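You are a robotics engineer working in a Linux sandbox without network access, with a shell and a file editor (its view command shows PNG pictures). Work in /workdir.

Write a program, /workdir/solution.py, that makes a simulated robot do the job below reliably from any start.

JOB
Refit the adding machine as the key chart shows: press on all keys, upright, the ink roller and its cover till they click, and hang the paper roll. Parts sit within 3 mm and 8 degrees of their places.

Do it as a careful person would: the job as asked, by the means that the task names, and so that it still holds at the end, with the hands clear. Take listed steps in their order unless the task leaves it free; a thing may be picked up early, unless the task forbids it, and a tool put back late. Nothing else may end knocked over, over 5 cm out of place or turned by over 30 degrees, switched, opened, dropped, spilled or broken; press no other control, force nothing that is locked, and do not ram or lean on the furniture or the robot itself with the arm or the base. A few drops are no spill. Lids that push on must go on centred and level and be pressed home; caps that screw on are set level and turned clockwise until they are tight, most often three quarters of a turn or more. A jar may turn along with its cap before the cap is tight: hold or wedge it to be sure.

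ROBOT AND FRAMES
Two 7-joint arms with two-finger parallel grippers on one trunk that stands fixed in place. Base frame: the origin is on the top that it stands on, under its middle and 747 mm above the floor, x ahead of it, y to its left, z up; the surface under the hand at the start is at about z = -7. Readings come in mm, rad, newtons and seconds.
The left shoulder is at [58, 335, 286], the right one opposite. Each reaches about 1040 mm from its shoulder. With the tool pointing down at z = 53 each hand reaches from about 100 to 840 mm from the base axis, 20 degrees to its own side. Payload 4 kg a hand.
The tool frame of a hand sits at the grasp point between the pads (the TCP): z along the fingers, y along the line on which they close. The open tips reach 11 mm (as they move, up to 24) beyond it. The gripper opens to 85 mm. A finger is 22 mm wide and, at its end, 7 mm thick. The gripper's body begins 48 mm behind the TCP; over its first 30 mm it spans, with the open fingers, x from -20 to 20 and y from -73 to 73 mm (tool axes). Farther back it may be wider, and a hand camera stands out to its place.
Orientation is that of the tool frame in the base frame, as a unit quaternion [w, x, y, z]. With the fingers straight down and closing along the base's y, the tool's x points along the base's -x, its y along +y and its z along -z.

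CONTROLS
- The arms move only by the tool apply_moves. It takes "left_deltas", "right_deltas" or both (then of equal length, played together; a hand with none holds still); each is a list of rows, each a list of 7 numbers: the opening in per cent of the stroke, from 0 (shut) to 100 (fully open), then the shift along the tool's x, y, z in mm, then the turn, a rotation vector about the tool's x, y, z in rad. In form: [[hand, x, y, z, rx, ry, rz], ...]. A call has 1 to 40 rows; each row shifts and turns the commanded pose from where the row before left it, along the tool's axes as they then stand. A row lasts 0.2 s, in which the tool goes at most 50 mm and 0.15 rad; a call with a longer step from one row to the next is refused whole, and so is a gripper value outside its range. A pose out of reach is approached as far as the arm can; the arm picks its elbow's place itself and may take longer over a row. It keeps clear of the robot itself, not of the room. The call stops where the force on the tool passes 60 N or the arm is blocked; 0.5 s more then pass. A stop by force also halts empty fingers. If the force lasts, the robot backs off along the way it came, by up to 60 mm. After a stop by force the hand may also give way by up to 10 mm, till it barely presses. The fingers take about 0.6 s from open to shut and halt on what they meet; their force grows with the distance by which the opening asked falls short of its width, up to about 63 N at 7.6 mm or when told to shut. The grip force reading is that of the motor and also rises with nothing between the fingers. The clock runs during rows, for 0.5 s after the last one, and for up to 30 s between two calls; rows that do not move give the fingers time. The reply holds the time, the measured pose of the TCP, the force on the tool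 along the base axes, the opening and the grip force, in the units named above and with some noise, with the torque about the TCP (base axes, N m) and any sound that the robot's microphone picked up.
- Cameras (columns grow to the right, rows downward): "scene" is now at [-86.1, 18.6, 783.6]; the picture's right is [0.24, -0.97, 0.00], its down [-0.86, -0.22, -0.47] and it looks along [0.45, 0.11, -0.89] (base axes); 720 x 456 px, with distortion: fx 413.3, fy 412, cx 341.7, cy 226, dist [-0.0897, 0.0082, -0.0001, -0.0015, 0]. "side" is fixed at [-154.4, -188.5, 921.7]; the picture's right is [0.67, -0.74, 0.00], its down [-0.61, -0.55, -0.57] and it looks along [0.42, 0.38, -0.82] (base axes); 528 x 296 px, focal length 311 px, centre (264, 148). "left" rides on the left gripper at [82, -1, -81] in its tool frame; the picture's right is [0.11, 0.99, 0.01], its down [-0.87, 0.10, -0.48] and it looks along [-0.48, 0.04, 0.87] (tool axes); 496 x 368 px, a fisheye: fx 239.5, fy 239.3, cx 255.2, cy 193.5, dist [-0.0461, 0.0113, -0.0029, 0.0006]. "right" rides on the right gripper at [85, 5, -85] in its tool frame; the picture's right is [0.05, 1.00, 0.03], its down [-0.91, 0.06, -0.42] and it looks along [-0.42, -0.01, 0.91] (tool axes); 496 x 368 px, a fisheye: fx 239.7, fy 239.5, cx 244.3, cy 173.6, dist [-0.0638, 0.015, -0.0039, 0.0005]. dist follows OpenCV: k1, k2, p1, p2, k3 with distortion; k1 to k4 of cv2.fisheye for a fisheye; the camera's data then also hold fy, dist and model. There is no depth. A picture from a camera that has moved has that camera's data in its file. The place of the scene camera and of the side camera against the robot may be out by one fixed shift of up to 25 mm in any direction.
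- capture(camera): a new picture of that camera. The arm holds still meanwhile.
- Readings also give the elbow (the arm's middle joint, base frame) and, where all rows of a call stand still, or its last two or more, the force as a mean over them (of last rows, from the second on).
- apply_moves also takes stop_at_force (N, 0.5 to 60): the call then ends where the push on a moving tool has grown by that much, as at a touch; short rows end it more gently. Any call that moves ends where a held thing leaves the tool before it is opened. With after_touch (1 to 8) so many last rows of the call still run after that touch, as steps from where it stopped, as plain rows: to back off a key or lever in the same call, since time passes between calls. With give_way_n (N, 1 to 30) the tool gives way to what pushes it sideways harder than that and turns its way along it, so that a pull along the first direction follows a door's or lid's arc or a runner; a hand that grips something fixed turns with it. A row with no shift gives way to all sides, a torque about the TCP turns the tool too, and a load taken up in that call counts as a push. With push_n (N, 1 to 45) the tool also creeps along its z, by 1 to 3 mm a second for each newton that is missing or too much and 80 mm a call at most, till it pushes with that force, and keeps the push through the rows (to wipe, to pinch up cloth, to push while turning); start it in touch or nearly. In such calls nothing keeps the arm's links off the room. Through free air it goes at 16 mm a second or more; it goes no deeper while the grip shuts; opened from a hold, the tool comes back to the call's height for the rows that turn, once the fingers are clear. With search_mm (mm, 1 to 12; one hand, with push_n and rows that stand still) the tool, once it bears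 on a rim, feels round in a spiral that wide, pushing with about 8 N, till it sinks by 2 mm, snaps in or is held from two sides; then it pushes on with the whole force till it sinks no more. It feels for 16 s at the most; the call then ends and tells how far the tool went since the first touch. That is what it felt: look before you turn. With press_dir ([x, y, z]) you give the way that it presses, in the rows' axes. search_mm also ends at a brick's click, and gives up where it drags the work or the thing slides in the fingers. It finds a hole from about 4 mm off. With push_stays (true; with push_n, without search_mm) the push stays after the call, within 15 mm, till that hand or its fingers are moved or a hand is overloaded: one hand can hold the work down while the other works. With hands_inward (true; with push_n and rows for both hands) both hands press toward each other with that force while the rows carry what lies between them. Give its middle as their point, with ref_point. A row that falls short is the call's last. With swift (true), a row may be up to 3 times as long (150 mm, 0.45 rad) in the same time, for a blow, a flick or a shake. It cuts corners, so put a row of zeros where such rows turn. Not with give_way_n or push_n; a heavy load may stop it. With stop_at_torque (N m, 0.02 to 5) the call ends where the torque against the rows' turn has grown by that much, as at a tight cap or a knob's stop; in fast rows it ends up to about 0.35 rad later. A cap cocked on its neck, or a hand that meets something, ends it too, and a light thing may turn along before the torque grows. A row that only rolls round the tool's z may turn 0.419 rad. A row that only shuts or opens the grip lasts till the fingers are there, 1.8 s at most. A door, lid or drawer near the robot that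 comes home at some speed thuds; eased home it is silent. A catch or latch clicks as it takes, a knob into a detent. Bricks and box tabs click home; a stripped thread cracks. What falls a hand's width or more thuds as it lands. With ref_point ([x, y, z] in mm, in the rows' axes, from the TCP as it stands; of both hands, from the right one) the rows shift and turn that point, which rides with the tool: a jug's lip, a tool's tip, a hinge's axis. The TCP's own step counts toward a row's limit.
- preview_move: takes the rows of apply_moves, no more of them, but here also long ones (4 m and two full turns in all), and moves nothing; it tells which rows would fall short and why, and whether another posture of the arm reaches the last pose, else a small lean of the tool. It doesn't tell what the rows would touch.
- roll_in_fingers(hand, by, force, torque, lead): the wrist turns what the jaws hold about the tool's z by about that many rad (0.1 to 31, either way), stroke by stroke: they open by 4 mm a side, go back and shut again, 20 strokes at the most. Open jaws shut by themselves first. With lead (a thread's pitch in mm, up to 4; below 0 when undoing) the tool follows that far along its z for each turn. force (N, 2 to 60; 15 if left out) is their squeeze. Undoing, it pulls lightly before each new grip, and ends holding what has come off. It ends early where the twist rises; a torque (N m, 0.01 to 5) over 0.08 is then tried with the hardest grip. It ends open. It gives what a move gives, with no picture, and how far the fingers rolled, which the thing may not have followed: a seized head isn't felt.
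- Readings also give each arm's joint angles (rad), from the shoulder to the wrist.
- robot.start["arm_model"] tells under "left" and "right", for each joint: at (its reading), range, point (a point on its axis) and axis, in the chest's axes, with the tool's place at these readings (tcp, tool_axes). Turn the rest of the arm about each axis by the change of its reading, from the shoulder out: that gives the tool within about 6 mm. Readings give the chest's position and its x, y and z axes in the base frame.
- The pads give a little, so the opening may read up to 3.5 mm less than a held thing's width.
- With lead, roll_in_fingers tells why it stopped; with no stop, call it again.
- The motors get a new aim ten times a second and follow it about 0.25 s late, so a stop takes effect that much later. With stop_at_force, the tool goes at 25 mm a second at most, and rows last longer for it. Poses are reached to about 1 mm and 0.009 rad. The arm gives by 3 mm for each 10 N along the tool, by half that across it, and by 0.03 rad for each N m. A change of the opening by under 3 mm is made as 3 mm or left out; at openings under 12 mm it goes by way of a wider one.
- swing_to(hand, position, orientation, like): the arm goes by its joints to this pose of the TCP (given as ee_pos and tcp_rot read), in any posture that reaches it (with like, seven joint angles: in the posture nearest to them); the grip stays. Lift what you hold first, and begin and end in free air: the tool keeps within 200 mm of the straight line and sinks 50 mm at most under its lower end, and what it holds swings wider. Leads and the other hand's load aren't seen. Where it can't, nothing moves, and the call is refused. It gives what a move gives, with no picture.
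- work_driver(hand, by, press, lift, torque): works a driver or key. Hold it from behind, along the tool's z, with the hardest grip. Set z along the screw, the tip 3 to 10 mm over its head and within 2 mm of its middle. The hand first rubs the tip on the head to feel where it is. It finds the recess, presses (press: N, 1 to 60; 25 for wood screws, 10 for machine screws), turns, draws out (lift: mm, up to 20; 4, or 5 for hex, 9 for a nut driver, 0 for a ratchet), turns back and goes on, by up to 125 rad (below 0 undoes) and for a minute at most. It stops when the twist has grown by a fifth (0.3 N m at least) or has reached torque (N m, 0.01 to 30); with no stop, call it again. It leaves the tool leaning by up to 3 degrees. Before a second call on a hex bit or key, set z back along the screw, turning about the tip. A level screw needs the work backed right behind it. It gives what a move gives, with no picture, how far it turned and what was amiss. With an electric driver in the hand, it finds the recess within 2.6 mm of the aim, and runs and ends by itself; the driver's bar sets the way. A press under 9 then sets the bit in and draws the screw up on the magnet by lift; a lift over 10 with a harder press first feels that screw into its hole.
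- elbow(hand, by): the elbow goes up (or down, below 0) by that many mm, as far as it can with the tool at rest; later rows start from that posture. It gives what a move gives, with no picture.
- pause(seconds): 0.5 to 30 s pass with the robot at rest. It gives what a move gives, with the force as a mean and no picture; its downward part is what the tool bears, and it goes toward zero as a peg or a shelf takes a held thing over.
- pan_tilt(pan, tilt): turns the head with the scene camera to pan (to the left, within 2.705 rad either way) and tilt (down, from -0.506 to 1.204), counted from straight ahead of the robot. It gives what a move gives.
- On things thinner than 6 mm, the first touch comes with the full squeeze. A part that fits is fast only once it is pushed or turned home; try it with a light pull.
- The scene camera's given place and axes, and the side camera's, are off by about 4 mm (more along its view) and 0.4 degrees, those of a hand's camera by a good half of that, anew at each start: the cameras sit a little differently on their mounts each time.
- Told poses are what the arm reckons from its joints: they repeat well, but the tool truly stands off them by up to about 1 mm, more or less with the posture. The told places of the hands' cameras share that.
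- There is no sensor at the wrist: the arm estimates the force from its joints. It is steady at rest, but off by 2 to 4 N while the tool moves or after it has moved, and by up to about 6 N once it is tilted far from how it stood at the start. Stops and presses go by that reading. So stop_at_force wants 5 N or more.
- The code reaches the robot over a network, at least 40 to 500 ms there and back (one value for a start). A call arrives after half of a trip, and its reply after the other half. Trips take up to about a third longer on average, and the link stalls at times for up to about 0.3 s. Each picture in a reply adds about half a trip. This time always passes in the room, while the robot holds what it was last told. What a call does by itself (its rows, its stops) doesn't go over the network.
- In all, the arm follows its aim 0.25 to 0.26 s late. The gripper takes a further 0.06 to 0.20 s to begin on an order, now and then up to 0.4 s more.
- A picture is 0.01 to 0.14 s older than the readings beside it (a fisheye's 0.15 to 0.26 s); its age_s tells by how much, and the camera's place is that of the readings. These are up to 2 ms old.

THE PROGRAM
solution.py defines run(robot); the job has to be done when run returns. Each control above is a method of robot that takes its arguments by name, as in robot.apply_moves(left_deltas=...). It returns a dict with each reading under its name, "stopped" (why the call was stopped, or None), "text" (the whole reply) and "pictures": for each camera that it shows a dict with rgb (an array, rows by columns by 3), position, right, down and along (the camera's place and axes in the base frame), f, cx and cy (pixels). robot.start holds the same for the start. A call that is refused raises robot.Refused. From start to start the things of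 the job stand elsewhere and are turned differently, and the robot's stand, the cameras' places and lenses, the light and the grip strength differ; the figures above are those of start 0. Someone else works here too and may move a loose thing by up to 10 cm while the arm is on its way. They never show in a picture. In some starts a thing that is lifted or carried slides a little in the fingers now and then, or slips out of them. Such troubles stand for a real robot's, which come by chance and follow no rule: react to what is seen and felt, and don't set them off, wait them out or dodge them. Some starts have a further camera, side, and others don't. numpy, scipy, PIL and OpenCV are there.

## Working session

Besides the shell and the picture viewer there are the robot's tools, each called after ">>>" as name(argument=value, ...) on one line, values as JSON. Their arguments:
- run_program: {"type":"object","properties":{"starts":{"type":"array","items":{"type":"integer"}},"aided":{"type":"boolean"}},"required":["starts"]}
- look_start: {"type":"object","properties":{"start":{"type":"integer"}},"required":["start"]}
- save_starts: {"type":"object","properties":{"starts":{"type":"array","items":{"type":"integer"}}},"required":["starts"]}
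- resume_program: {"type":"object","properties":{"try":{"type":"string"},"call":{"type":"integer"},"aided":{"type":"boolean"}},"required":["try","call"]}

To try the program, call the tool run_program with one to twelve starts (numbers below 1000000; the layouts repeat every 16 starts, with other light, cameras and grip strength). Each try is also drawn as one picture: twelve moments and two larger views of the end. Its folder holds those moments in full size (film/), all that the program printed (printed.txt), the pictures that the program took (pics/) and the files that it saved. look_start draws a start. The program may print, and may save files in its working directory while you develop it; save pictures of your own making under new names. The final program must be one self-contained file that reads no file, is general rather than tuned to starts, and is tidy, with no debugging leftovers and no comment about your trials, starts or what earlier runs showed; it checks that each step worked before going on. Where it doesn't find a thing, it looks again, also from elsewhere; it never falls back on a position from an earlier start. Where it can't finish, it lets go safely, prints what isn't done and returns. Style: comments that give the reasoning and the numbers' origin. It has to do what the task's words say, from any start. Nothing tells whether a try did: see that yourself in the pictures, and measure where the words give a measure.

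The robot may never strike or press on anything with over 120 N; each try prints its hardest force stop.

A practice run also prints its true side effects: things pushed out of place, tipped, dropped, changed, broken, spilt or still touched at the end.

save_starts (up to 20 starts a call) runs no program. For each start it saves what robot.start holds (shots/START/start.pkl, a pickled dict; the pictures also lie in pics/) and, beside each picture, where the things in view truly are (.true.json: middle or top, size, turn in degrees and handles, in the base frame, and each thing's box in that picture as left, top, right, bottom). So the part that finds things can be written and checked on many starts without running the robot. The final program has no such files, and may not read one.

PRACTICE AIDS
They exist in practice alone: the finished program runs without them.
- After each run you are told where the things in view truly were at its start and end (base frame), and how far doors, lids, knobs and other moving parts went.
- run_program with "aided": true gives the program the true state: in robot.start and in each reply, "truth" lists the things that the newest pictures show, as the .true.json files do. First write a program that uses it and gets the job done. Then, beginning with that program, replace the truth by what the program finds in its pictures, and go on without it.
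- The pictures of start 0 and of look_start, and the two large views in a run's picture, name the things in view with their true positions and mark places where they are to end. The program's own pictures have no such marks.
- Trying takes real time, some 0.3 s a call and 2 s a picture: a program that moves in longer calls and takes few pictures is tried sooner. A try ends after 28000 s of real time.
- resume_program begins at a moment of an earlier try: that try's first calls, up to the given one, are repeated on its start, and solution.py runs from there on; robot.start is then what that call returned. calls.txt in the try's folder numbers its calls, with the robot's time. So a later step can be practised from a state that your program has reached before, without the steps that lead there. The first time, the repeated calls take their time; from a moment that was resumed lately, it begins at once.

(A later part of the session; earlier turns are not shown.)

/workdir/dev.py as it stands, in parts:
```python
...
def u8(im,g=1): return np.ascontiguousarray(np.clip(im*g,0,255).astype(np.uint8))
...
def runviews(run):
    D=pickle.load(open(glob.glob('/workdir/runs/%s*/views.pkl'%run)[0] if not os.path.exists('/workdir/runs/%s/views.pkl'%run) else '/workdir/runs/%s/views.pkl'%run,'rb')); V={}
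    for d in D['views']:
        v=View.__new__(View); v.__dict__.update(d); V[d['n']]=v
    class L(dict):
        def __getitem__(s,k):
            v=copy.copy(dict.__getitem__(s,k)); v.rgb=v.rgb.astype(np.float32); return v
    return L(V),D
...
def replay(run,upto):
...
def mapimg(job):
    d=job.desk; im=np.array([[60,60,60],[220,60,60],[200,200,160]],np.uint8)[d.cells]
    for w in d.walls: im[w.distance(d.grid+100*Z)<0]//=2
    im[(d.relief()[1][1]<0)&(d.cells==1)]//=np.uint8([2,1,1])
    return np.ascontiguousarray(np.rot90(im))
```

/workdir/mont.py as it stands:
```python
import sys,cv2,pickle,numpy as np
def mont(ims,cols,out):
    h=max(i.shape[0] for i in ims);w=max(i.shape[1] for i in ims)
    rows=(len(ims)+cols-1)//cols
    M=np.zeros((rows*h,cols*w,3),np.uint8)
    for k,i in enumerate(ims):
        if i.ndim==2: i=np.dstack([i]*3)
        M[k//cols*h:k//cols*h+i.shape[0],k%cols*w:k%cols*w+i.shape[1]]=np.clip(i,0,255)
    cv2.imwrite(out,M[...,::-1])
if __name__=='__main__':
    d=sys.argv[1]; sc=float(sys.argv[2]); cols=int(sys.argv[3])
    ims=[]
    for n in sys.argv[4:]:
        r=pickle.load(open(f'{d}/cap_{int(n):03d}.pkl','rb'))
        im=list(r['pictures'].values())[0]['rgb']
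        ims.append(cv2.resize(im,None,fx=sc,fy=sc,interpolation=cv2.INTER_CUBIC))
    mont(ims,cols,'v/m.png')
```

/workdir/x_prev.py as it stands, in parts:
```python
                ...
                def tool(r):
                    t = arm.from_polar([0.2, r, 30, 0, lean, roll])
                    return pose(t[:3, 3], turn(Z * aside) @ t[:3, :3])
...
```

>>> run_program(starts=[144,145,146,147,148,150,152,153,154,155,156,158], aided=true)

```text
start 144: the program ran to its end; ended at 3946 s after 2268 calls; force stops 0; side effects: none; picture: runs/019_start144/film.png
truly, at the start (base frame, mm): adding machine middle [323.0, 135.0, 34.0], turned -141.0 degrees; paper roll middle [419.0, -117.0, 24.0], turned 82.0 degrees; seven keycap middle [382.0, 437.0, 9.0], turned 175.0 degrees; eight keycap middle [166.0, 446.0, 0.0], turned -132.0 degrees; nine keycap middle [282.0, 348.0, 9.0], turned -67.0 degrees; divide keycap middle [295.0, 423.0, 9.0], turned -65.0 degrees; clear keycap middle [182.0, 372.0, 0.0], turned -63.0 degrees; four keycap middle [233.0, 440.0, 0.0], turned 97.0 degrees; five keycap middle [162.0, -116.0, 0.0], turned -4.0 degrees; six keycap middle [360.0, 378.0, 9.0], turned 167.0 degrees; times keycap middle [230.0, -216.0, 8.0], turned 133.0 degrees; minus keycap middle [356.0, 479.0, 9.0], turned -160.0 degrees; one keycap middle [228.0, 379.0, 0.0], turned -23.0 degrees; two keycap middle [148.0, -175.0, 0.0], turned 46.0 degrees; three keycap middle [470.0, 349.0, 9.0], turned -22.0 degrees; plus keycap middle [501.0, 497.0, 9.0], turned 141.0 degrees
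truly, at the end (base frame, mm): adding machine middle [320.0, 137.0, 34.0], turned -142.0 degrees; paper roll middle [421.0, -117.0, 25.0], turned 82.0 degrees; seven keycap middle [336.0, 199.0, 32.0], turned -142.0 degrees; eight keycap middle [316.0, 183.0, 32.0], turned -142.0 degrees; nine keycap middle [296.0, 168.0, 32.0], turned -142.0 degrees; divide keycap middle [277.0, 152.0, 32.0], turned -142.0 degrees; clear keycap middle [257.0, 137.0, 32.0], turned -142.0 degrees; four keycap middle [320.0, 218.0, 32.0], turned -141.0 degrees; five keycap middle [301.0, 203.0, 32.0], turned -145.0 degrees; six keycap middle [281.0, 187.0, 32.0], turned -142.0 degrees; times keycap middle [261.0, 172.0, 32.0], turned -142.0 degrees; minus keycap middle [242.0, 156.0, 32.0], turned -142.0 degrees; one keycap middle [305.0, 238.0, 32.0], turned -141.0 degrees; two keycap middle [285.0, 222.0, 32.0], turned -142.0 degrees; three keycap middle [265.0, 207.0, 32.0], turned -141.0 degrees; plus keycap middle [238.0, 201.0, 32.0], turned -142.0 degrees
Not fitted: cover, paper roll.

start 145: the program ran to its end; ended at 3742 s after 2174 calls; force stops 0; side effects: calc two on the floor; picture: runs/019_start145/film.png
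truly, at the start (base frame, mm): adding machine middle [389.0, 101.0, 33.0], turned 163.0 degrees; paper roll middle [395.0, -189.0, 24.0], turned 87.0 degrees; seven keycap middle [377.0, 429.0, 9.0], turned 48.0 degrees; eight keycap middle [427.0, 377.0, 9.0], turned 112.0 degrees; nine keycap middle [269.0, 357.0, 9.0], turned 107.0 degrees; divide keycap middle [181.0, 292.0, 1.0], turned -15.0 degrees; clear keycap middle [431.0, 423.0, 9.0], turned -5.0 degrees; four keycap middle [211.0, 481.0, 1.0], turned -117.0 degrees; five keycap middle [165.0, -138.0, 1.0], turned -145.0 degrees; six keycap middle [253.0, 336.0, 6.0], turned -146.0 degrees; times keycap middle [204.0, 438.0, 1.0], turned -26.0 degrees; minus keycap middle [167.0, -234.0, 1.0], turned 144.0 degrees; one keycap middle [315.0, 382.0, 9.0], turned 135.0 degrees; two keycap middle [146.0, -177.0, 1.0], turned -66.0 degrees; three keycap middle [317.0, 448.0, 9.0], turned 18.0 degrees; plus keycap middle [278.0, -120.0, 9.0], turned 162.0 degrees
truly, at the end (base frame, mm): adding machine middle [390.0, 100.0, 33.0], turned 163.0 degrees; paper roll middle [395.0, -191.0, 24.0], turned 87.0 degrees; seven keycap middle [446.0, 122.0, 32.0], turned 163.0 degrees; eight keycap middle [424.0, 129.0, 32.0], turned 162.0 degrees; nine keycap middle [401.0, 136.0, 32.0], turned 162.0 degrees; divide keycap middle [378.0, 143.0, 32.0], turned 163.0 degrees; clear keycap middle [355.0, 150.0, 32.0], turned 163.0 degrees; four keycap middle [453.0, 145.0, 32.0], turned 163.0 degrees; five keycap middle [430.0, 152.0, 32.0], turned 165.0 degrees; six keycap middle [408.0, 159.0, 32.0], turned 164.0 degrees; times keycap middle [385.0, 166.0, 32.0], turned 163.0 degrees; minus keycap middle [362.0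, 172.0, 32.0], turned 164.0 degrees; one keycap middle [460.0, 168.0, 32.0], turned 163.0 degrees; two keycap middle [589.0, -23.0, -737.0], turned 65.0 degrees; three keycap middle [415.0, 181.0, 32.0], turned 164.0 degrees; plus keycap middle [395.0, 200.0, 32.0], turned 163.0 degrees
Not fitted: 2, ink roller, cover, paper roll.

start 146: the program ran to its end; ended at 4934 s after 2596 calls; force stops 0; side effects: none; picture: runs/019_start146/film.png
truly, at the start (base frame, mm): adding machine middle [365.0, 98.0, 31.0], turned -91.0 degrees; paper roll middle [434.0, -232.0, 22.0], turned 90.0 degrees; seven keycap middle [308.0, -343.0, 7.0], turned 11.0 degrees; eight keycap middle [463.0, 240.0, 8.0], turned 157.0 degrees; nine keycap middle [316.0, 348.0, 8.0], turned -172.0 degrees; divide keycap middle [156.0, 410.0, 0.0], turned 69.0 degrees; clear keycap middle [161.0, 269.0, 0.0], turned 102.0 degrees; four keycap middle [331.0, 307.0, 8.0], turned -146.0 degrees; five keycap middle [205.0, -193.0, 0.0], turned -162.0 degrees; six keycap middle [211.0, 279.0, 0.0], turned 46.0 degrees; times keycap middle [196.0, 338.0, 0.0], turned 33.0 degrees; minus keycap middle [174.0, -243.0, 0.0], turned -98.0 degrees; one keycap middle [152.0, 318.0, 0.0], turned -146.0 degrees; two keycap middle [281.0, 270.0, 8.0], turned -180.0 degrees; three keycap middle [258.0, 467.0, 6.0], turned 48.0 degrees; plus keycap middle [327.0, -203.0, 7.0], turned -177.0 degrees
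truly, at the end (base frame, mm): adding machine middle [365.0, 99.0, 31.0], turned -91.0 degrees; paper roll middle [434.0, -232.0, 23.0], turned 90.0 degrees; seven keycap middle [329.0, 145.0, 30.0], turned -91.0 degrees; eight keycap middle [329.0, 122.0, 30.0], turned -91.0 degrees; nine keycap middle [329.0, 99.0, 30.0], turned -90.0 degrees; divide keycap middle [329.0, 76.0, 30.0], turned -91.0 degrees; clear keycap middle [328.0, 52.0, 30.0], turned -91.0 degrees; four keycap middle [306.0, 146.0, 30.0], turned -90.0 degrees; five keycap middle [306.0, 122.0, 30.0], turned -91.0 degrees; six keycap middle [306.0, 99.0, 30.0], turned -91.0 degrees; times keycap middle [305.0, 76.0, 30.0], turned -91.0 degrees; minus keycap middle [305.0, 53.0, 30.0], turned -91.0 degrees; one keycap middle [283.0, 146.0, 30.0], turned -91.0 degrees; two keycap middle [283.0, 123.0, 30.0], turned -91.0 degrees; three keycap middle [282.0, 99.0, 30.0], turned -91.0 degrees; plus keycap middle [270.0, 76.0, 30.0], turned -91.0 degrees
Not fitted: cover, paper roll.

start 147: the program ran to its end; ended at 2448 s after 1397 calls; force stops 0; side effects: none; picture: runs/019_start147/film.png
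truly, at the start (base frame, mm): adding machine middle [336.0, 84.0, 39.0], turned -117.0 degrees; paper roll middle [346.0, -245.0, 29.0], turned 77.0 degrees; seven keycap middle [358.0, 385.0, 12.0], turned 98.0 degrees; eight keycap middle [205.0, 403.0, 4.0], turned 95.0 degrees; nine keycap middle [223.0, 332.0, 4.0], turned -130.0 degrees; divide keycap middle [446.0, 223.0, 12.0], turned -177.0 degrees; clear keycap middle [250.0, 415.0, 4.0], turned -107.0 degrees; four keycap middle [305.0, 357.0, 12.0], turned -94.0 degrees; five keycap middle [127.0, -276.0, 10.0], turned 53.0 degrees; six keycap middle [190.0, 251.0, 4.0], turned -10.0 degrees; times keycap middle [296.0, 330.0, 12.0], turned 6.0 degrees; minus keycap middle [118.0, -229.0, 4.0], turned -102.0 degrees; one keycap middle [272.0, 261.0, 12.0], turned 151.0 degrees; two keycap middle [118.0, -188.0, 4.0], turned -93.0 degrees; three keycap middle [514.0, 390.0, 12.0], turned -127.0 degrees; plus keycap middle [469.0, 357.0, 12.0], turned 164.0 degrees
truly, at the end (base frame, mm): adding machine middle [336.0, 84.0, 39.0], turned -117.0 degrees; paper roll middle [346.0, -245.0, 29.0], turned 77.0 degrees; seven keycap middle [324.0, 149.0, 37.0], turned -117.0 degrees; eight keycap middle [312.0, 125.0, 37.0], turned -117.0 degrees; nine keycap middle [121.0, 97.0, 4.0], turned 87.0 degrees; divide keycap middle [289.0, 79.0, 37.0], turned -117.0 degrees; clear keycap middle [277.0, 56.0, 37.0], turned -117.0 degrees; four keycap middle [301.0, 160.0, 37.0], turned -116.0 degrees; five keycap middle [289.0, 137.0, 37.0], turned -117.0 degrees; six keycap middle [277.0, 114.0, 37.0], turned -117.0 degrees; times keycap middle [266.0, 91.0, 37.0], turned -117.0 degrees; minus keycap middle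 [254.0, 68.0, 37.0], turned -117.0 degrees; one keycap middle [278.0, 172.0, 37.0], turned -117.0 degrees; two keycap middle [266.0, 149.0, 37.0], turned -119.0 degrees; three keycap middle [254.0, 126.0, 37.0], turned -117.0 degrees; plus keycap middle [231.0, 109.0, 37.0], turned -117.0 degrees
Stopped: the 9 could not be set down.
Not fitted: 9, ink roller, cover, paper roll.

start 148: the program ran to its end; ended at 2572 s after 1554 calls; force stops 0; side effects: none; picture: runs/019_start148/film.png
truly, at the start (base frame, mm): adding machine middle [315.0, 102.0, 42.0], turned -74.0 degrees; paper roll middle [411.0, -204.0, 32.0], turned 85.0 degrees; seven keycap middle [216.0, 477.0, 15.0], turned -172.0 degrees; eight keycap middle [141.0, 310.0, 7.0], turned -150.0 degrees; nine keycap middle [165.0, 423.0, 7.0], turned -146.0 degrees; divide keycap middle [292.0, 298.0, 15.0], turned 28.0 degrees; clear keycap middle [184.0, 371.0, 7.0], turned -85.0 degrees; four keycap middle [432.0, 394.0, 15.0], turned -50.0 degrees; five keycap middle [170.0, -323.0, 7.0], turned -169.0 degrees; six keycap middle [262.0, 430.0, 15.0], turned -139.0 degrees; times keycap middle [284.0, -234.0, 16.0], turned 59.0 degrees; minus keycap middle [180.0, -213.0, 7.0], turned 150.0 degrees; one keycap middle [314.0, 441.0, 15.0], turned -120.0 degrees; two keycap middle [240.0, 293.0, 15.0], turned -138.0 degrees; three keycap middle [419.0, 327.0, 15.0], turned -100.0 degrees; plus keycap middle [355.0, 307.0, 15.0], turned -97.0 degrees
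truly, at the end (base frame, mm): adding machine middle [315.0, 102.0, 42.0], turned -74.0 degrees; paper roll middle [435.0, 138.0, 72.0], turned -74.0 degrees; seven keycap middle [263.0, 141.0, 40.0], turned -75.0 degrees; eight keycap middle [270.0, 116.0, 40.0], turned -74.0 degrees; nine keycap middle [277.0, 92.0, 40.0], turned -74.0 degrees; divide keycap middle [284.0, 67.0, 40.0], turned -74.0 degrees; clear keycap middle [291.0, 42.0, 40.0], turned -75.0 degrees; four keycap middle [238.0, 134.0, 40.0], turned -75.0 degrees; five keycap middle [245.0, 109.0, 40.0], turned -75.0 degrees; six keycap middle [252.0, 85.0, 40.0], turned -74.0 degrees; times keycap middle [259.0, 60.0, 40.0], turned -74.0 degrees; minus keycap middle [266.0, 35.0, 40.0], turned -74.0 degrees; one keycap middle [213.0, 127.0, 40.0], turned -74.0 degrees; two keycap middle [220.0, 102.0, 40.0], turned -75.0 degrees; three keycap middle [227.0, 78.0, 40.0], turned -75.0 degrees; plus keycap middle [222.0, 49.0, 40.0], turned -74.0 degrees
All parts are fitted.

start 150: the program ran to its end; ended at 3187 s after 2029 calls; force stops 0; side effects: none; picture: runs/019_start150/film.png
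truly, at the start (base frame, mm): adding machine middle [332.0, 93.0, 34.0], turned -91.0 degrees; paper roll middle [430.0, -182.0, 24.0], turned 85.0 degrees; seven keycap middle [406.0, 267.0, 1.0], turned -178.0 degrees; eight keycap middle [158.0, 322.0, 1.0], turned 149.0 degrees; nine keycap middle [201.0, 291.0, 1.0], turned 149.0 degrees; divide keycap middle [195.0, 410.0, 1.0], turned 127.0 degrees; clear keycap middle [239.0, 266.0, 5.0], turned 93.0 degrees; four keycap middle [184.0, 366.0, 1.0], turned -88.0 degrees; five keycap middle [169.0, -184.0, 1.0], turned -143.0 degrees; six keycap middle [336.0, -159.0, 9.0], turned 148.0 degrees; times keycap middle [268.0, -294.0, 9.0], turned -128.0 degrees; minus keycap middle [337.0, 381.0, 9.0], turned -69.0 degrees; one keycap middle [164.0, 274.0, 1.0], turned 94.0 degrees; two keycap middle [310.0, 416.0, 9.0], turned -140.0 degrees; three keycap middle [445.0, 384.0, 9.0], turned -144.0 degrees; plus keycap middle [361.0, -232.0, 9.0], turned -20.0 degrees
truly, at the end (base frame, mm): adding machine middle [332.0, 94.0, 34.0], turned -91.0 degrees; paper roll middle [451.0, 92.0, 62.0], turned -91.0 degrees; seven keycap middle [295.0, 143.0, 32.0], turned -91.0 degrees; eight keycap middle [295.0, 118.0, 32.0], turned -90.0 degrees; nine keycap middle [294.0, 94.0, 32.0], turned -90.0 degrees; divide keycap middle [294.0, 70.0, 32.0], turned -91.0 degrees; clear keycap middle [294.0, 46.0, 32.0], turned -90.0 degrees; four keycap middle [271.0, 143.0, 32.0], turned -91.0 degrees; five keycap middle [270.0, 119.0, 32.0], turned -90.0 degrees; six keycap middle [270.0, 94.0, 32.0], turned -90.0 degrees; times keycap middle [270.0, 70.0, 32.0], turned -91.0 degrees; minus keycap middle [269.0,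 46.0, 32.0], turned -91.0 degrees; one keycap middle [246.0, 143.0, 32.0], turned -91.0 degrees; two keycap middle [246.0, 119.0, 32.0], turned -90.0 degrees; three keycap middle [246.0, 95.0, 32.0], turned -91.0 degrees; plus keycap middle [233.0, 71.0, 32.0], turned -91.0 degrees
All parts are fitted.

start 152: the program ran to its end; ended at 2811 s after 1581 calls; force stops 0; side effects: none; picture: runs/019_start152/film.png
truly, at the start (base frame, mm): adding machine middle [332.0, 45.0, 41.0], turned -112.0 degrees; paper roll middle [362.0, -332.0, 31.0], turned 77.0 degrees; seven keycap middle [172.0, -281.0, 14.0], turned 157.0 degrees; eight keycap middle [165.0, -358.0, 14.0], turned 14.0 degrees; nine keycap middle [383.0, 342.0, 14.0], turned -139.0 degrees; divide keycap middle [185.0, 223.0, 6.0], turned 43.0 degrees; clear keycap middle [235.0, 404.0, 6.0], turned 87.0 degrees; four keycap middle [421.0, 201.0, 14.0], turned -81.0 degrees; five keycap middle [342.0, 372.0, 14.0], turned -30.0 degrees; six keycap middle [371.0, 245.0, 14.0], turned 59.0 degrees; times keycap middle [265.0, 290.0, 6.0], turned 50.0 degrees; minus keycap middle [327.0, 328.0, 14.0], turned -144.0 degrees; one keycap middle [194.0, 269.0, 6.0], turned 135.0 degrees; two keycap middle [125.0, -246.0, 6.0], turned -137.0 degrees; three keycap middle [446.0, 351.0, 14.0], turned -52.0 degrees; plus keycap middle [488.0, 246.0, 14.0], turned -138.0 degrees
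truly, at the end (base frame, mm): adding machine middle [332.0, 45.0, 41.0], turned -112.0 degrees; paper roll middle [452.0, -3.0, 72.0], turned -112.0 degrees; seven keycap middle [314.0, 110.0, 40.0], turned -112.0 degrees; eight keycap middle [304.0, 85.0, 40.0], turned -112.0 degrees; nine keycap middle [294.0, 60.0, 40.0], turned -112.0 degrees; divide keycap middle [284.0, 36.0, 40.0], turned -112.0 degrees; clear keycap middle [274.0, 11.0, 40.0], turned -113.0 degrees; four keycap middle [289.0, 119.0, 40.0], turned -112.0 degrees; five keycap middle [279.0, 95.0, 40.0], turned -113.0 degrees; six keycap middle [269.0, 70.0, 40.0], turned -111.0 degrees; times keycap middle [260.0, 46.0, 40.0], turned -112.0 degrees; minus keycap middle [250.0, 21.0, 40.0], turned -112.0 degrees; one keycap middle [264.0, 129.0, 40.0], turned -112.0 degrees; two keycap middle [255.0, 105.0, 40.0], turned -112.0 degrees; three keycap middle [245.0, 80.0, 40.0], turned -112.0 degrees; plus keycap middle [223.0, 60.0, 40.0], turned -110.0 degrees
All parts are fitted.

start 153: the program ran to its end; ended at 3085 s after 1920 calls; force stops 0; side effects: none; picture: runs/019_start153/film.png
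truly, at the start (base frame, mm): adding machine middle [261.0, 178.0, 33.0], turned -17.0 degrees; paper roll middle [428.0, -104.0, 24.0], turned 90.0 degrees; seven keycap middle [349.0, 459.0, 7.0], turned -18.0 degrees; eight keycap middle [309.0, 472.0, 7.0], turned 63.0 degrees; nine keycap middle [252.0, 467.0, 7.0], turned 175.0 degrees; divide keycap middle [199.0, 387.0, 0.0], turned -144.0 degrees; clear keycap middle [137.0, 400.0, 0.0], turned 16.0 degrees; four keycap middle [123.0, 520.0, 0.0], turned 104.0 degrees; five keycap middle [178.0, -182.0, 0.0], turned -135.0 degrees; six keycap middle [279.0, 389.0, 7.0], turned -57.0 degrees; times keycap middle [176.0, 493.0, 0.0], turned -178.0 degrees; minus keycap middle [180.0, -138.0, 0.0], turned -36.0 degrees; one keycap middle [134.0, 360.0, 0.0], turned 26.0 degrees; two keycap middle [223.0, -175.0, 3.0], turned 104.0 degrees; three keycap middle [429.0, 372.0, 7.0], turned 106.0 degrees; plus keycap middle [326.0, -61.0, 8.0], turned -149.0 degrees
truly, at the end (base frame, mm): adding machine middle [262.0, 178.0, 33.0], turned -17.0 degrees; paper roll middle [298.0, 294.0, 62.0], turned 164.0 degrees; seven keycap middle [203.0, 155.0, 32.0], turned -16.0 degrees; eight keycap middle [227.0, 148.0, 32.0], turned -17.0 degrees; nine keycap middle [251.0, 141.0, 32.0], turned -18.0 degrees; divide keycap middle [275.0, 134.0, 32.0], turned -17.0 degrees; clear keycap middle [299.0, 127.0, 32.0], turned -16.0 degrees; four keycap middle [196.0, 132.0, 32.0], turned -17.0 degrees; five keycap middle [220.0, 124.0, 32.0], turned -17.0 degrees; six keycap middle [244.0, 117.0, 32.0], turned -17.0 degrees; times keycap middle [268.0, 110.0, 32.0], turned -17.0 degrees; minus keycap middle [292.0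, 103.0, 32.0], turned -15.0 degrees; one keycap middle [189.0, 108.0, 32.0], turned -16.0 degrees; two keycap middle [213.0, 101.0, 32.0], turned -17.0 degrees; three keycap middle [237.0, 94.0, 32.0], turned -17.0 degrees; plus keycap middle [257.0, 74.0, 32.0], turned -16.0 degrees
All parts are fitted.

start 154: the program ran to its end; ended at 3658 s after 2013 calls; force stops 0; side effects: calc cover was dropped, not set down; picture: runs/019_start154/film.png
truly, at the start (base frame, mm): adding machine middle [429.0, 154.0, 33.0], turned -180.0 degrees; paper roll middle [454.0, -126.0, 24.0], turned 85.0 degrees; seven keycap middle [396.0, 365.0, 9.0], turned -179.0 degrees; eight keycap middle [200.0, 539.0, 1.0], turned -41.0 degrees; nine keycap middle [248.0, 473.0, 9.0], turned 90.0 degrees; divide keycap middle [159.0, 330.0, 1.0], turned 165.0 degrees; clear keycap middle [188.0, 489.0, 1.0], turned 122.0 degrees; four keycap middle [407.0, 433.0, 9.0], turned 163.0 degrees; five keycap middle [288.0, -225.0, 9.0], turned 154.0 degrees; six keycap middle [256.0, 370.0, 9.0], turned 4.0 degrees; times keycap middle [191.0, 396.0, 1.0], turned 112.0 degrees; minus keycap middle [315.0, 433.0, 9.0], turned 10.0 degrees; one keycap middle [321.0, -155.0, 9.0], turned 102.0 degrees; two keycap middle [192.0, -163.0, 1.0], turned 109.0 degrees; three keycap middle [290.0, 513.0, 9.0], turned 78.0 degrees; plus keycap middle [330.0, -59.0, 9.0], turned -27.0 degrees
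truly, at the end (base frame, mm): adding machine middle [430.0, 155.0, 33.0], turned -180.0 degrees; paper roll middle [235.0, -80.0, 16.0], turned 85.0 degrees; seven keycap middle [477.0, 192.0, 31.0], turned -180.0 degrees; eight keycap middle [453.0, 192.0, 31.0], turned 180.0 degrees; nine keycap middle [430.0, 192.0, 31.0], turned -180.0 degrees; divide keycap middle [406.0, 192.0, 31.0], turned -180.0 degrees; clear keycap middle [382.0, 191.0, 31.0], turned -180.0 degrees; four keycap middle [477.0, 216.0, 31.0], turned -180.0 degrees; five keycap middle [453.0, 216.0, 31.0], turned -176.0 degrees; six keycap middle [429.0, 216.0, 31.0], turned -176.0 degrees; times keycap middle [406.0, 215.0, 31.0], turned -180.0 degrees; minus keycap middle [382.0, 215.0, 31.0], turned -180.0 degrees; one keycap middle [477.0, 240.0, 31.0], turned -180.0 degrees; two keycap middle [453.0, 239.0, 31.0], turned -180.0 degrees; three keycap middle [429.0, 239.0, 31.0], turned 177.0 degrees; plus keycap middle [405.0, 251.0, 31.0], turned -180.0 degrees
Not fitted: cover, paper roll.

start 155: the program ran to its end; ended at 4551 s after 2491 calls; force stops 0; side effects: none; picture: runs/019_start155/film.png
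truly, at the start (base frame, mm): adding machine middle [339.0, 136.0, 33.0], turned -80.0 degrees; paper roll middle [409.0, -180.0, 24.0], turned 92.0 degrees; seven keycap middle [254.0, 478.0, 7.0], turned -2.0 degrees; eight keycap middle [275.0, -188.0, 7.0], turned -172.0 degrees; nine keycap middle [331.0, 360.0, 7.0], turned -42.0 degrees; divide keycap middle [154.0, 386.0, -1.0], turned 124.0 degrees; clear keycap middle [198.0, 433.0, -1.0], turned -67.0 degrees; four keycap middle [105.0, 428.0, -1.0], turned 83.0 degrees; five keycap middle [178.0, -243.0, -1.0], turned 123.0 degrees; six keycap middle [199.0, 473.0, -1.0], turned -97.0 degrees; times keycap middle [140.0, 295.0, -1.0], turned -58.0 degrees; minus keycap middle [172.0, -172.0, -1.0], turned 98.0 degrees; one keycap middle [184.0, 325.0, -1.0], turned -90.0 degrees; two keycap middle [292.0, 289.0, 7.0], turned 152.0 degrees; three keycap middle [421.0, 443.0, 7.0], turned -76.0 degrees; plus keycap middle [222.0, -149.0, 7.0], turned 71.0 degrees
truly, at the end (base frame, mm): adding machine middle [272.0, 168.0, 33.0], turned -81.0 degrees; paper roll middle [409.0, -180.0, 24.0], turned 93.0 degrees; seven keycap middle [225.0, 212.0, 32.0], turned -81.0 degrees; eight keycap middle [229.0, 187.0, 32.0], turned -80.0 degrees; nine keycap middle [233.0, 162.0, 32.0], turned -82.0 degrees; divide keycap middle [237.0, 137.0, 32.0], turned -80.0 degrees; clear keycap middle [241.0, 112.0, 32.0], turned -81.0 degrees; four keycap middle [200.0, 208.0, 32.0], turned -81.0 degrees; five keycap middle [204.0, 183.0, 32.0], turned -83.0 degrees; six keycap middle [208.0, 158.0, 32.0], turned -83.0 degrees; times keycap middle [212.0, 133.0, 32.0], turned -81.0 degrees; minus keycap middle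 [216.0, 108.0, 32.0], turned -83.0 degrees; one keycap middle [175.0, 204.0, 32.0], turned -82.0 degrees; two keycap middle [179.0, 179.0, 32.0], turned -81.0 degrees; three keycap middle [183.0, 154.0, 32.0], turned -81.0 degrees; plus keycap middle [175.0, 127.0, 32.0], turned -83.0 degrees
Stopped: the cover could not be set down.
Not fitted: cover, paper roll.

start 156: the program ran to its end; ended at 4333 s after 2400 calls; force stops 0; side effects: none; picture: runs/019_start156/film.png
truly, at the start (base frame, mm): adding machine middle [300.0, 67.0, 30.0], turned 62.0 degrees; paper roll middle [352.0, -199.0, 22.0], turned 84.0 degrees; seven keycap middle [420.0, 455.0, 7.0], turned 161.0 degrees; eight keycap middle [279.0, 306.0, 7.0], turned 9.0 degrees; nine keycap middle [228.0, 358.0, 7.0], turned -143.0 degrees; divide keycap middle [137.0, 393.0, -1.0], turned -88.0 degrees; clear keycap middle [254.0, -157.0, 7.0], turned -68.0 degrees; four keycap middle [326.0, 422.0, 7.0], turned -100.0 degrees; five keycap middle [149.0, -188.0, -1.0], turned -31.0 degrees; six keycap middle [408.0, 318.0, 7.0], turned 15.0 degrees; times keycap middle [159.0, 482.0, -1.0], turned 47.0 degrees; minus keycap middle [224.0, 287.0, 7.0], turned 87.0 degrees; one keycap middle [205.0, 485.0, -1.0], turned 125.0 degrees; two keycap middle [147.0, -243.0, -1.0], turned 84.0 degrees; three keycap middle [267.0, 379.0, 7.0], turned -145.0 degrees; plus keycap middle [262.0, -117.0, -1.0], turned 83.0 degrees
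truly, at the end (base frame, mm): adding machine middle [300.0, 67.0, 30.0], turned 62.0 degrees; paper roll middle [186.0, 126.0, 26.0], turned -54.0 degrees; seven keycap middle [310.0, 9.0, 29.0], turned 62.0 degrees; eight keycap middle [321.0, 30.0, 29.0], turned 61.0 degrees; nine keycap middle [332.0, 51.0, 29.0], turned 61.0 degrees; divide keycap middle [343.0, 71.0, 29.0], turned 62.0 degrees; clear keycap middle [353.0, 92.0, 29.0], turned 62.0 degrees; four keycap middle [331.0, -1.0, 29.0], turned 62.0 degrees; five keycap middle [342.0, 19.0, 29.0], turned 62.0 degrees; six keycap middle [352.0, 40.0, 29.0], turned 62.0 degrees; times keycap middle [363.0, 60.0, 29.0], turned 63.0 degrees; minus keycap middle [374.0, 81.0, 29.0], turned 60.0 degrees; one keycap middle [351.0, -12.0, 29.0], turned 61.0 degrees; two keycap middle [362.0, 8.0, 29.0], turned 59.0 degrees; three keycap middle [373.0, 29.0, 29.0], turned 62.0 degrees; plus keycap middle [394.0, 44.0, 29.0], turned 62.0 degrees
Not fitted: paper roll.

start 158: the program ran to its end; ended at 2771 s after 1509 calls; force stops 0; side effects: none; picture: runs/019_start158/film.png
truly, at the start (base frame, mm): adding machine middle [334.0, 55.0, 35.0], turned -100.0 degrees; paper roll middle [371.0, -257.0, 26.0], turned 90.0 degrees; seven keycap middle [320.0, 318.0, 11.0], turned -92.0 degrees; eight keycap middle [172.0, 267.0, 3.0], turned 156.0 degrees; nine keycap middle [290.0, 200.0, 11.0], turned -16.0 degrees; divide keycap middle [250.0, 316.0, 11.0], turned -41.0 degrees; clear keycap middle [271.0, 267.0, 11.0], turned 125.0 degrees; four keycap middle [293.0, 386.0, 11.0], turned -103.0 degrees; five keycap middle [150.0, -366.0, 3.0], turned 169.0 degrees; six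 keycap middle [414.0, 310.0, 11.0], turned -155.0 degrees; times keycap middle [156.0, 348.0, 3.0], turned -176.0 degrees; minus keycap middle [161.0, -260.0, 3.0], turned -12.0 degrees; one keycap middle [361.0, 291.0, 11.0], turned 143.0 degrees; two keycap middle [244.0, 380.0, 11.0], turned 51.0 degrees; three keycap middle [263.0, -321.0, 11.0], turned -25.0 degrees; plus keycap middle [221.0, -216.0, 11.0], turned -87.0 degrees
truly, at the end (base frame, mm): adding machine middle [334.0, 55.0, 35.0], turned -100.0 degrees; paper roll middle [371.0, -257.0, 26.0], turned 90.0 degrees; seven keycap middle [305.0, 109.0, 34.0], turned -100.0 degrees; eight keycap middle [301.0, 85.0, 34.0], turned -98.0 degrees; nine keycap middle [297.0, 61.0, 34.0], turned -98.0 degrees; divide keycap middle [293.0, 37.0, 34.0], turned -100.0 degrees; clear keycap middle [218.0, 226.0, 11.0], turned -5.0 degrees; four keycap middle [281.0, 113.0, 34.0], turned -101.0 degrees; five keycap middle [150.0, -366.0, 3.0], turned 169.0 degrees; six keycap middle [273.0, 65.0, 34.0], turned -99.0 degrees; times keycap middle [269.0, 41.0, 34.0], turned -98.0 degrees; minus keycap middle [161.0, -260.0, 3.0], turned -12.0 degrees; one keycap middle [257.0, 117.0, 34.0], turned -100.0 degrees; two keycap middle [253.0, 93.0, 34.0], turned -100.0 degrees; three keycap middle [263.0, -321.0, 11.0], turned -25.0 degrees; plus keycap middle [233.0, 47.0, 34.0], turned -98.0 degrees
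Stopped: the equals could not be set down.
Not fitted: 3, 5, minus, equals, clear, ink roller, cover, paper roll.
```

```bash
cd /workdir && grep -c DROP runs/019*/log.txt | cut -d: -f2 | tr '\n' ' '; for s in 147 158 155; do echo "== $s"; grep -v "^ \|Traceback\|^$\|ways\|confirmed" runs/019_start$s/log.txt | tail -16 | cut -c1-230; done
```

```text
5 4 5 3 5 8 4 6 5 5 9 3 == 147
2299 c1323 p214 set down 9 True [ 0.78 -0.13 -0.93] [267.   -31.     6.64] 1
2336 c1346 p219 seen 9 0.48 1.00 [267.78 -31.26   9.03] -139.00 tilt 90.00
2336 c1346 p219 grasp 8.57 19.64 28.64 lean -0.61 [  0.92 359.91  29.88   0.6   -0.12  -1.77]
2362 c1356 p220   there 0.82 0.00 [0. 1. 0.] True
2373 c1363 p220   gap 19.50 19.64 64.00 [-0.08 -0.05 -0.83]
2398 c1376 p221 set down 9 True [-0.25  0.08 16.82] [123.   129.     4.57] 0
2411 c1383 p222 set down 9 True [ 0.4   0.69 16.92] [ 91.   129.     4.57] 0
2421 c1388 p223 set down 9 True [ 1.4  -0.19 16.82] [107.    97.     4.57] 0
2421 c1388 p223 SETBACK there is no free spot for the 9 [133.   94.   39.5] 19.50 
2425 c1389 p223 SETBACK2 there is no free spot for the 9 19.50 
2425 c1389 p223 SETBACK2 there is no free spot for the 9 19.50 
2425 c1389 p223 SETBACK2 there is no free spot for the 9 19.50 
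<run_path>.Setback: there is no free spot for the 9
During handling of the above exception, another exception occurred:
<run_path>.Setback: the 9 could not be set down
2447 c1397 p223 END real 2100 cpu 182 q3 1.19 elbow y 492.00 missing ['9', 'ink roller', 'cover', 'paper roll']
== 158
2625 c1442 p247   gap 14.30 14.59 34.00 [-0.18 -0.09  0.06]
2644 c1450 p248 set down equals True [-0.26 -0.57 -1.34] [283.   -79.     6.24] 1
2677 c1470 p253 seen equals 0.47 1.00 [283.52 -78.81   8.06] -155.75 tilt 90.00
2677 c1470 p253 grasp 9.65 42.79 51.79 lean -0.61 [  0.8  342.57  27.35   0.56   0.24  -1.16]
2706 c1481 p254   there 1.01 0.00 [0. 0. 0.] True
2711 c1484 p254   gap 42.90 42.79 33.10 [0.27 0.03 0.  ]
2735 c1496 p255 set down equals True [ 0.16  0.61 15.06] [123.    65.     4.29] 0
2745 c1500 p256 set down equals True [-0.24 -0.43 15.96] [139.   129.     4.29] 0
2745 c1500 p256 SETBACK there is no free spot for the equals [160.9 128.1  36.9] 42.90 
2748 c1501 p256 SETBACK2 there is no free spot for the equals 42.90 
2748 c1501 p256 SETBACK2 there is no free spot for the equals 42.90 
2748 c1501 p256 SETBACK2 there is no free spot for the equals 42.90 
<run_path>.Setback: there is no free spot for the equals
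During handling of the above exception, another exception occurred:
<run_path>.Setback: the equals could not be set down
2770 c1509 p256 END real 2346 cpu 269 q3 0.86 elbow y 518.90 missing ['3', '5', 'minus', 'equals', 'clear', 'ink roller', 'cover', 'paper roll']
== 155
4440 c2437 p440 SETBACK the cover did not show clearly [313.3  92.   76.9] 85.20 
4449 c2440 p441   new [('cover', 0.48, 226, -20, 6)]
4467 c2448 p442 SETBACK the cover is not where it was seen [238.3 -59.9  70.6] 85.20 
4472 c2451 p443   new [('cover', 0.56, 249, -6, 12), ('cover', 0.35, 282, 133, 40)]
4509 c2474 p448 seen cover 0.55 1.00 [243.25  -3.36  23.25] 24.05 tilt 90.00
4509 c2474 p448 grasp 10.22 29.17 38.17 lean 0 [  1.06 374.71  50.59   0.    -0.    -0.64]
4526 c2480 p449   there 0.54 0.00 [0. 0. 0.] True
4532 c2483 p449   gap 29.20 29.17 19.60 [-0.15  0.2  -0.11]
4533 c2484 p449 SETBACK there is no free spot for the cover [242.8  -3.8  81. ] 29.20 
4535 c2485 p449 SETBACK2 there is no free spot for the cover 29.20 
4535 c2485 p449 SETBACK2 there is no free spot for the cover 29.20 
4535 c2485 p449 SETBACK2 there is no free spot for the cover 29.20 
<run_path>.Setback: there is no free spot for the cover
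During handling of the above exception, another exception occurred:
<run_path>.Setback: the cover could not be set down
4551 c2491 p449 END real 3508 cpu 429 q3 0.87 elbow y 538.00 missing ['cover', 'paper roll']
```

```bash
cd /workdir && python - <<'EOF'
from dev import *
ims=[]
for r,ns in (('019_start147',(214,221,222,223)),('019_start158',(255,256))):
    V,D=runviews(r)
    for n in ns:
        v=V[n]; print(r,n,v.side,v.tool[:3,3],'z',v.tool[:3,2],'x',v.tool[:3,0],v.mframe[:3,3]); ims.append(cv2.resize(u8(v.rgb,1.15),(372,276)))
mont(ims,3,'v/m.png')
EOF
grep -h "set down" runs/01[4-9]*/log.txt | awk -F'[][]' '{split($2,a," "); if (a[3]>10 || a[3]<-5) print}' | cut -c1-120; sed -n '1374,1377p' runs/019_start147/calls.txt | cut -c1-300
```

```text
019_start147 214 right [267.27 -31.13  95.72] z [-0. -0. -1.] x [ 0.74  0.67 -0.  ] [300.45 102.41  -3.19]
019_start147 221 right [144.74 116.63  82.7 ] z [-0.71  0.4  -0.58] x [-0.5   0.28  0.82] [300.45 102.41  -3.19]
019_start147 222 right [115.78 126.47  83.47] z [-0.81  0.1  -0.58] x [-0.58  0.06  0.81] [300.45 102.41  -3.19]
019_start147 223 right [131.81  93.77  81.9 ] z [-0.82  0.09 -0.57] x [-0.56  0.06  0.83] [300.45 102.41  -3.19]
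019_start158 255 right [145.05  65.08  80.88] z [-0.82  0.02 -0.57] x [-0.57  0.01  0.82] [296.6   60.14  -3.  ]
019_start158 256 right [161.34 128.31  80.86] z [-0.82  0.01 -0.57] x [-0.57  0.01  0.82] [296.6   60.14  -3.  ]
1026 c578 p116 set down 9 True [ 0.03 -0.23 21.67] [347.   513.     0.22] 0
2564 c1279 p250 set down equals True [-0.1   1.1  14.09] [ 379.   -127.     -0.18] 0
2573 c1284 p251 set down equals True [-0.11  0.5  14.19] [ 347.   -127.     -0.18] 0
2583 c1289 p252 set down equals True [ 0.38  0.52 13.99] [395.   -95.    -0.18] 0
985 c668 p111 set down 1 True [-0.   -0.01 59.77] [459.    33.     0.06] 0
2069 c1244 p199 set down point True [ 0.78 -0.1  14.83] [363.   -31.     3.43] 1
2100 c1260 p200 set down point True [-0.39  0.08 19.93] [ 411.   -223.      3.43] 1
2109 c1264 p201 set down point True [-0.01  0.08 14.23] [ 363.   -159.      3.43] 1
2143 c1282 p202 set down point True [-0.5   0.39 11.73] [123.   145.     3.43] 1
2398 c1376 p221 set down 9 True [-0.25  0.08 16.82] [123.   129.     4.57] 0
2411 c1383 p222 set down 9 True [ 0.4   0.69 16.92] [ 91.   129.     4.57] 0
2421 c1388 p223 set down 9 True [ 1.4  -0.19 16.82] [107.    97.     4.57] 0
1715 c1108 p174 set down minus True [-0.39  0.45 59.56] [443.    65.     0.53] 0
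2716 c1518 p266 set down point True [ 0.62  0.34 12.9 ] [ 331.   -111.     -0.05] 0
2735 c1496 p255 set down equals True [ 0.16  0.61 15.06] [123.    65.     4.29] 0
2745 c1500 p256 set down equals True [-0.24 -0.43 15.96] [139.   129.     4.29] 0
1374 2392.4 s capture
1375 2396.9 s apply_moves
1376 2398.2 s pause
1377 2401.6 s apply_moves
```

View /workdir/v/m.png

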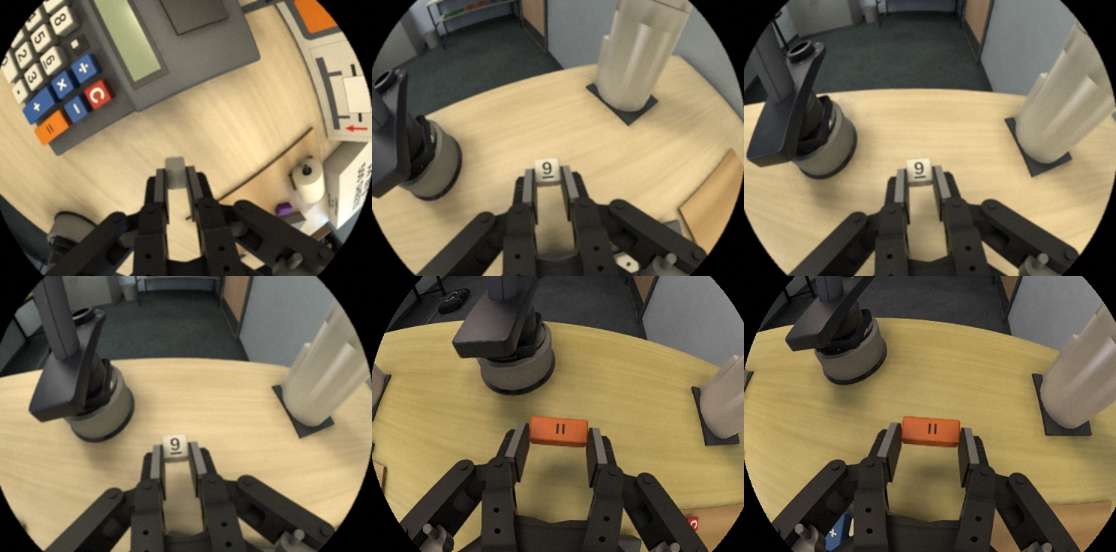

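```bash
cd /workdir && python - <<'EOF' 2>/dev/null
from dev import *
ims=[]
for r,n in (('019_start147',220),('019_start158',254),('019_start155',449)):
    job,V=replay(r,n); im=mapimg(job); ims.append(cv2.resize(im,None,fx=.62,fy=.62,interpolation=cv2.INTER_AREA))
mont(ims,3,'v/m.png')
EOF
for s in 144 146 154 155; do echo "== $s"; sed -n '/DROP cover/,$p' runs/019_start$s/log.txt | grep -v "^ \|Traceback\|^$\|ways\|track\|survey\|machine moved\|swing\|One look\|there \|preview" | head -24 | cut -d' ' -f3- | cut -c1-150; done
```

```text
== 144
p233 DROP cover [387.  -95.3 133.4] [ 95.49 257.01 139.41]
p234 SETBACK the cover slipped out [359.5  89.4 139.8] 44.00 
p235   new [('cover', 0.45, 326, 131, 40)]
p240 SETBACK the cover was not seen from two sides [309.3 167.5 106.8] 85.10 
p241 SETBACK the cover is not where it was seen [329.4  86.1  90.7] 85.10 
p242   new [('cover', 0.45, 326, 130, 40)]
p243 SETBACK the cover is not where it was seen [338.9  87.3  91.1] 85.10 
p244   new [('cover', 0.45, 326, 129, 40)]
p245 SETBACK the cover is not where it was seen [344.4  88.9  91.5] 85.10 
p246   new [('cover', 0.44, 322, 125, 40)]
p251   confirmed 0.31 0.90
p251 seen cover 0.33 0.61 [327.91 146.41  42.36] -96.18 tilt 92.95
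p252 SETBACK the cover is not where it was seen [368.5 166.3  87.4] 85.10 
p276   confirmed 0.30 1.00
p276 seen cover 0.76 0.61 [383.75 -12.02 -11.97] 110.93 tilt 102.94
p276 SETBACK the cover did not show clearly [361.7 -68.5  76.6] 85.10 
p277 SETBACK the cover is not where it was seen [311.6 167.3  91.8] 85.10 
p299   confirmed 0.52 1.00
p299 seen cover 0.81 1.00 [363.73 -19.33  17.96] 29.92 tilt 173.42
p304   confirmed 0.54 1.00
p304 seen cover 0.79 1.00 [364.07 -19.19  18.05] 29.93 tilt 174.28
p304 grasp 12.54 48.37 57.37 lean 0.25 [  0.8  433.05  33.54  -0.12  -0.16  -0.27]
p305   gap 49.20 48.37 42.20 [-0.04 -0.19 -0.29]
p306 set down cover True [ 0.43  0.19 -0.57] [203.    1.    8.5] 2
== 146
p243 DROP cover [450.2 -49.2 134.7] [146.5  123.13 140.32]
p244 SETBACK the cover slipped out [417.5  97.6 134.3] 40.30 
p245   new [('cover', 0.67, 442, -54, 12), ('cover', 0.44, 369, 106, 37)]
p250   confirmed 0.57 1.00
p250 seen cover 0.49 1.00 [444.56 -44.7   21.95] -168.08 tilt 90.00
p250 grasp 10.22 26.65 35.65 lean 0 [  0.64 478.83  48.15  -0.     0.    -0.43]
p251   gap 26.90 26.65 31.10 [ 0.26 -0.05  0.35]
p252 set down cover True [ 0.14  0.15 -0.92] [187.   -31.    16.86] 2
p257   confirmed 0.55 1.00
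p257 seen cover 0.48 1.00 [187.07 -30.56  22.4 ] -10.94 tilt 90.00
p257 grasp 10.57 26.65 35.65 lean 0 [  1.17 325.29  48.59   0.     0.    -1.36]
p258   gap 26.90 26.65 31.20 [-0.32  0.31 -0.11]
p259 set down cover True [-0.09  0.94  0.02] [171.   161.    16.86] 2
p264   confirmed 0.57 1.00
p264 seen cover 0.49 1.00 [171.12 162.1   22.22] -11.30 tilt 90.00
p264 grasp 9.99 26.65 35.65 lean 0 [  1.35 504.49  48.41  -0.    -0.     1.6 ]
p265   gap 26.90 26.65 31.20 [ 0.55  0.09 -0.09]
p266 set down cover True [0.03 0.59 0.14] [283.   -31.    16.86] 2
p271   confirmed 0.62 1.00
p271 seen cover 0.50 1.00 [283.11 -30.4   22.06] 168.80 tilt 90.00
p271 grasp 10.04 26.65 35.65 lean 0 [  0.93 373.55  48.26   0.    -0.    -1.13]
p272   gap 26.90 26.65 30.60 [-0.15  0.33  0.26]
p273 set down cover True [0.13 0.05 5.19] [ 331.   -431.     16.86] 2
p278   confirmed 0.53 1.00
== 154
p276 DROP cover [449.  -69.2 134.9] [-18.89 260.1  139.3 ]
p277 SETBACK the cover slipped out [429.5 101.1 136.5] 41.70 
p278   new [('cover', 0.5, 504, -65, 13), ('cover', 0.45, 393, 127, 39)]
p283   confirmed 0.49 1.00
p283 seen cover 0.73 0.98 [505.25 -55.95  17.98] 91.62 tilt 171.65
p288   confirmed 0.60 0.98
p288 seen paper roll 0.86 1.00 [ 453.83 -125.01   29.24] 84.56 tilt 0.07
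p288 grasp 1.73 45.57 54.57 lean 0 [  0.48 443.77  36.86  -0.     0.     1.  ]
p289   gap 44.80 45.57 18.20 [-0.19  0.19  0.26]
p290 set down paper roll True [ 0.32 -0.21 -1.05] [235.   -79.    18.39] 0
p295   confirmed 0.48 1.00
p295 seen cover 0.72 0.95 [505.2  -56.16  18.24] -88.28 tilt 171.42
p295 grasp 14.04 45.76 66.73 lean -0.45 [  0.55 518.65  35.96   0.07  -0.31  -2.73]
p296   gap 41.70 45.76 0.10 [-0.34 -0.33 -0.13]
p296 SETBACK the fingers did not close on the cover [497.3 -63.8  61.2] 50.40 
p297   new [('cover', 0.79, 519, -58, 13)]
p302   confirmed 0.28 0.92
p302 seen cover 0.78 0.55 [553.67  -6.34  49.2 ] 57.29 tilt 76.57
p302 SETBACK the cover did not show clearly [475.3 -65.3  84.9] 85.10 
p303   new [('cover', 0.77, 520, -60, 13)]
p308   confirmed 0.26 1.00
p308 seen cover 0.79 0.53 [557.94 -21.42  52.58] 92.20 tilt 170.71
p308 SETBACK the cover did not show clearly [ 481.  -102.2   77.5] 85.10 
p309   new [('cover', 0.8, 519, -58, 13), ('cover', 0.42, 491, 100, 39)]
== 155
p274 DROP cover [ 398.6 -210.3  132.1] [393.75 104.07 138.84]
p275 SETBACK the cover slipped out [329.7 178.9 140. ] 44.90 
p276   new [('cover', 0.38, 272, 196, 40), ('cover', 0.36, 281, 136, 40)]
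p277 SETBACK the cover is not where it was seen [281.9 245.3  90.2] 85.20 
p278   new [('cover', 0.47, 303, 128, 40)]
p279 SETBACK the cover is not where it was seen [328.  171.6  88.9] 85.20 
p280   new []
p281   new [('cover', 0.37, 282, 138, 40)]
p282 SETBACK the cover is not where it was seen [313.9 177.4  88.9] 85.20 
p283   new [('cover', 0.36, 279, 158, 40)]
p284 SETBACK the cover is not where it was seen [306.3 200.   88.9] 85.20 
p285   new [('cover', 0.35, 278, 171, 40)]
p286 SETBACK the cover is not where it was seen [304.5 213.4  89.9] 85.20 
p287   new [('cover', 0.34, 277, 183, 40), ('cover', 0.34, 283, 128, 40)]
p288 SETBACK the cover is not where it was seen [303.7 225.7  89.6] 85.20 
p289   new [('cover', 0.47, 303, 115, 40), ('cover', 0.31, 273, 196, 40)]
p290 SETBACK the cover is not where it was seen [336.7 152.1  88.9] 85.20 
p291   new [('cover', 0.34, 283, 132, 40)]
p292 SETBACK the cover is not where it was seen [311.6 174.2  89.7] 85.20 
p293   new [('cover', 0.37, 281, 144, 40)]
p294 SETBACK the cover is not where it was seen [305.4 188.5  89.5] 85.20 
p295   new [('cover', 0.4, 282, 144, 40)]
p296 SETBACK the cover is not where it was seen [303.8 190.4  89.1] 85.20 
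p297   new [('cover', 0.37, 282, 148, 40)]
```

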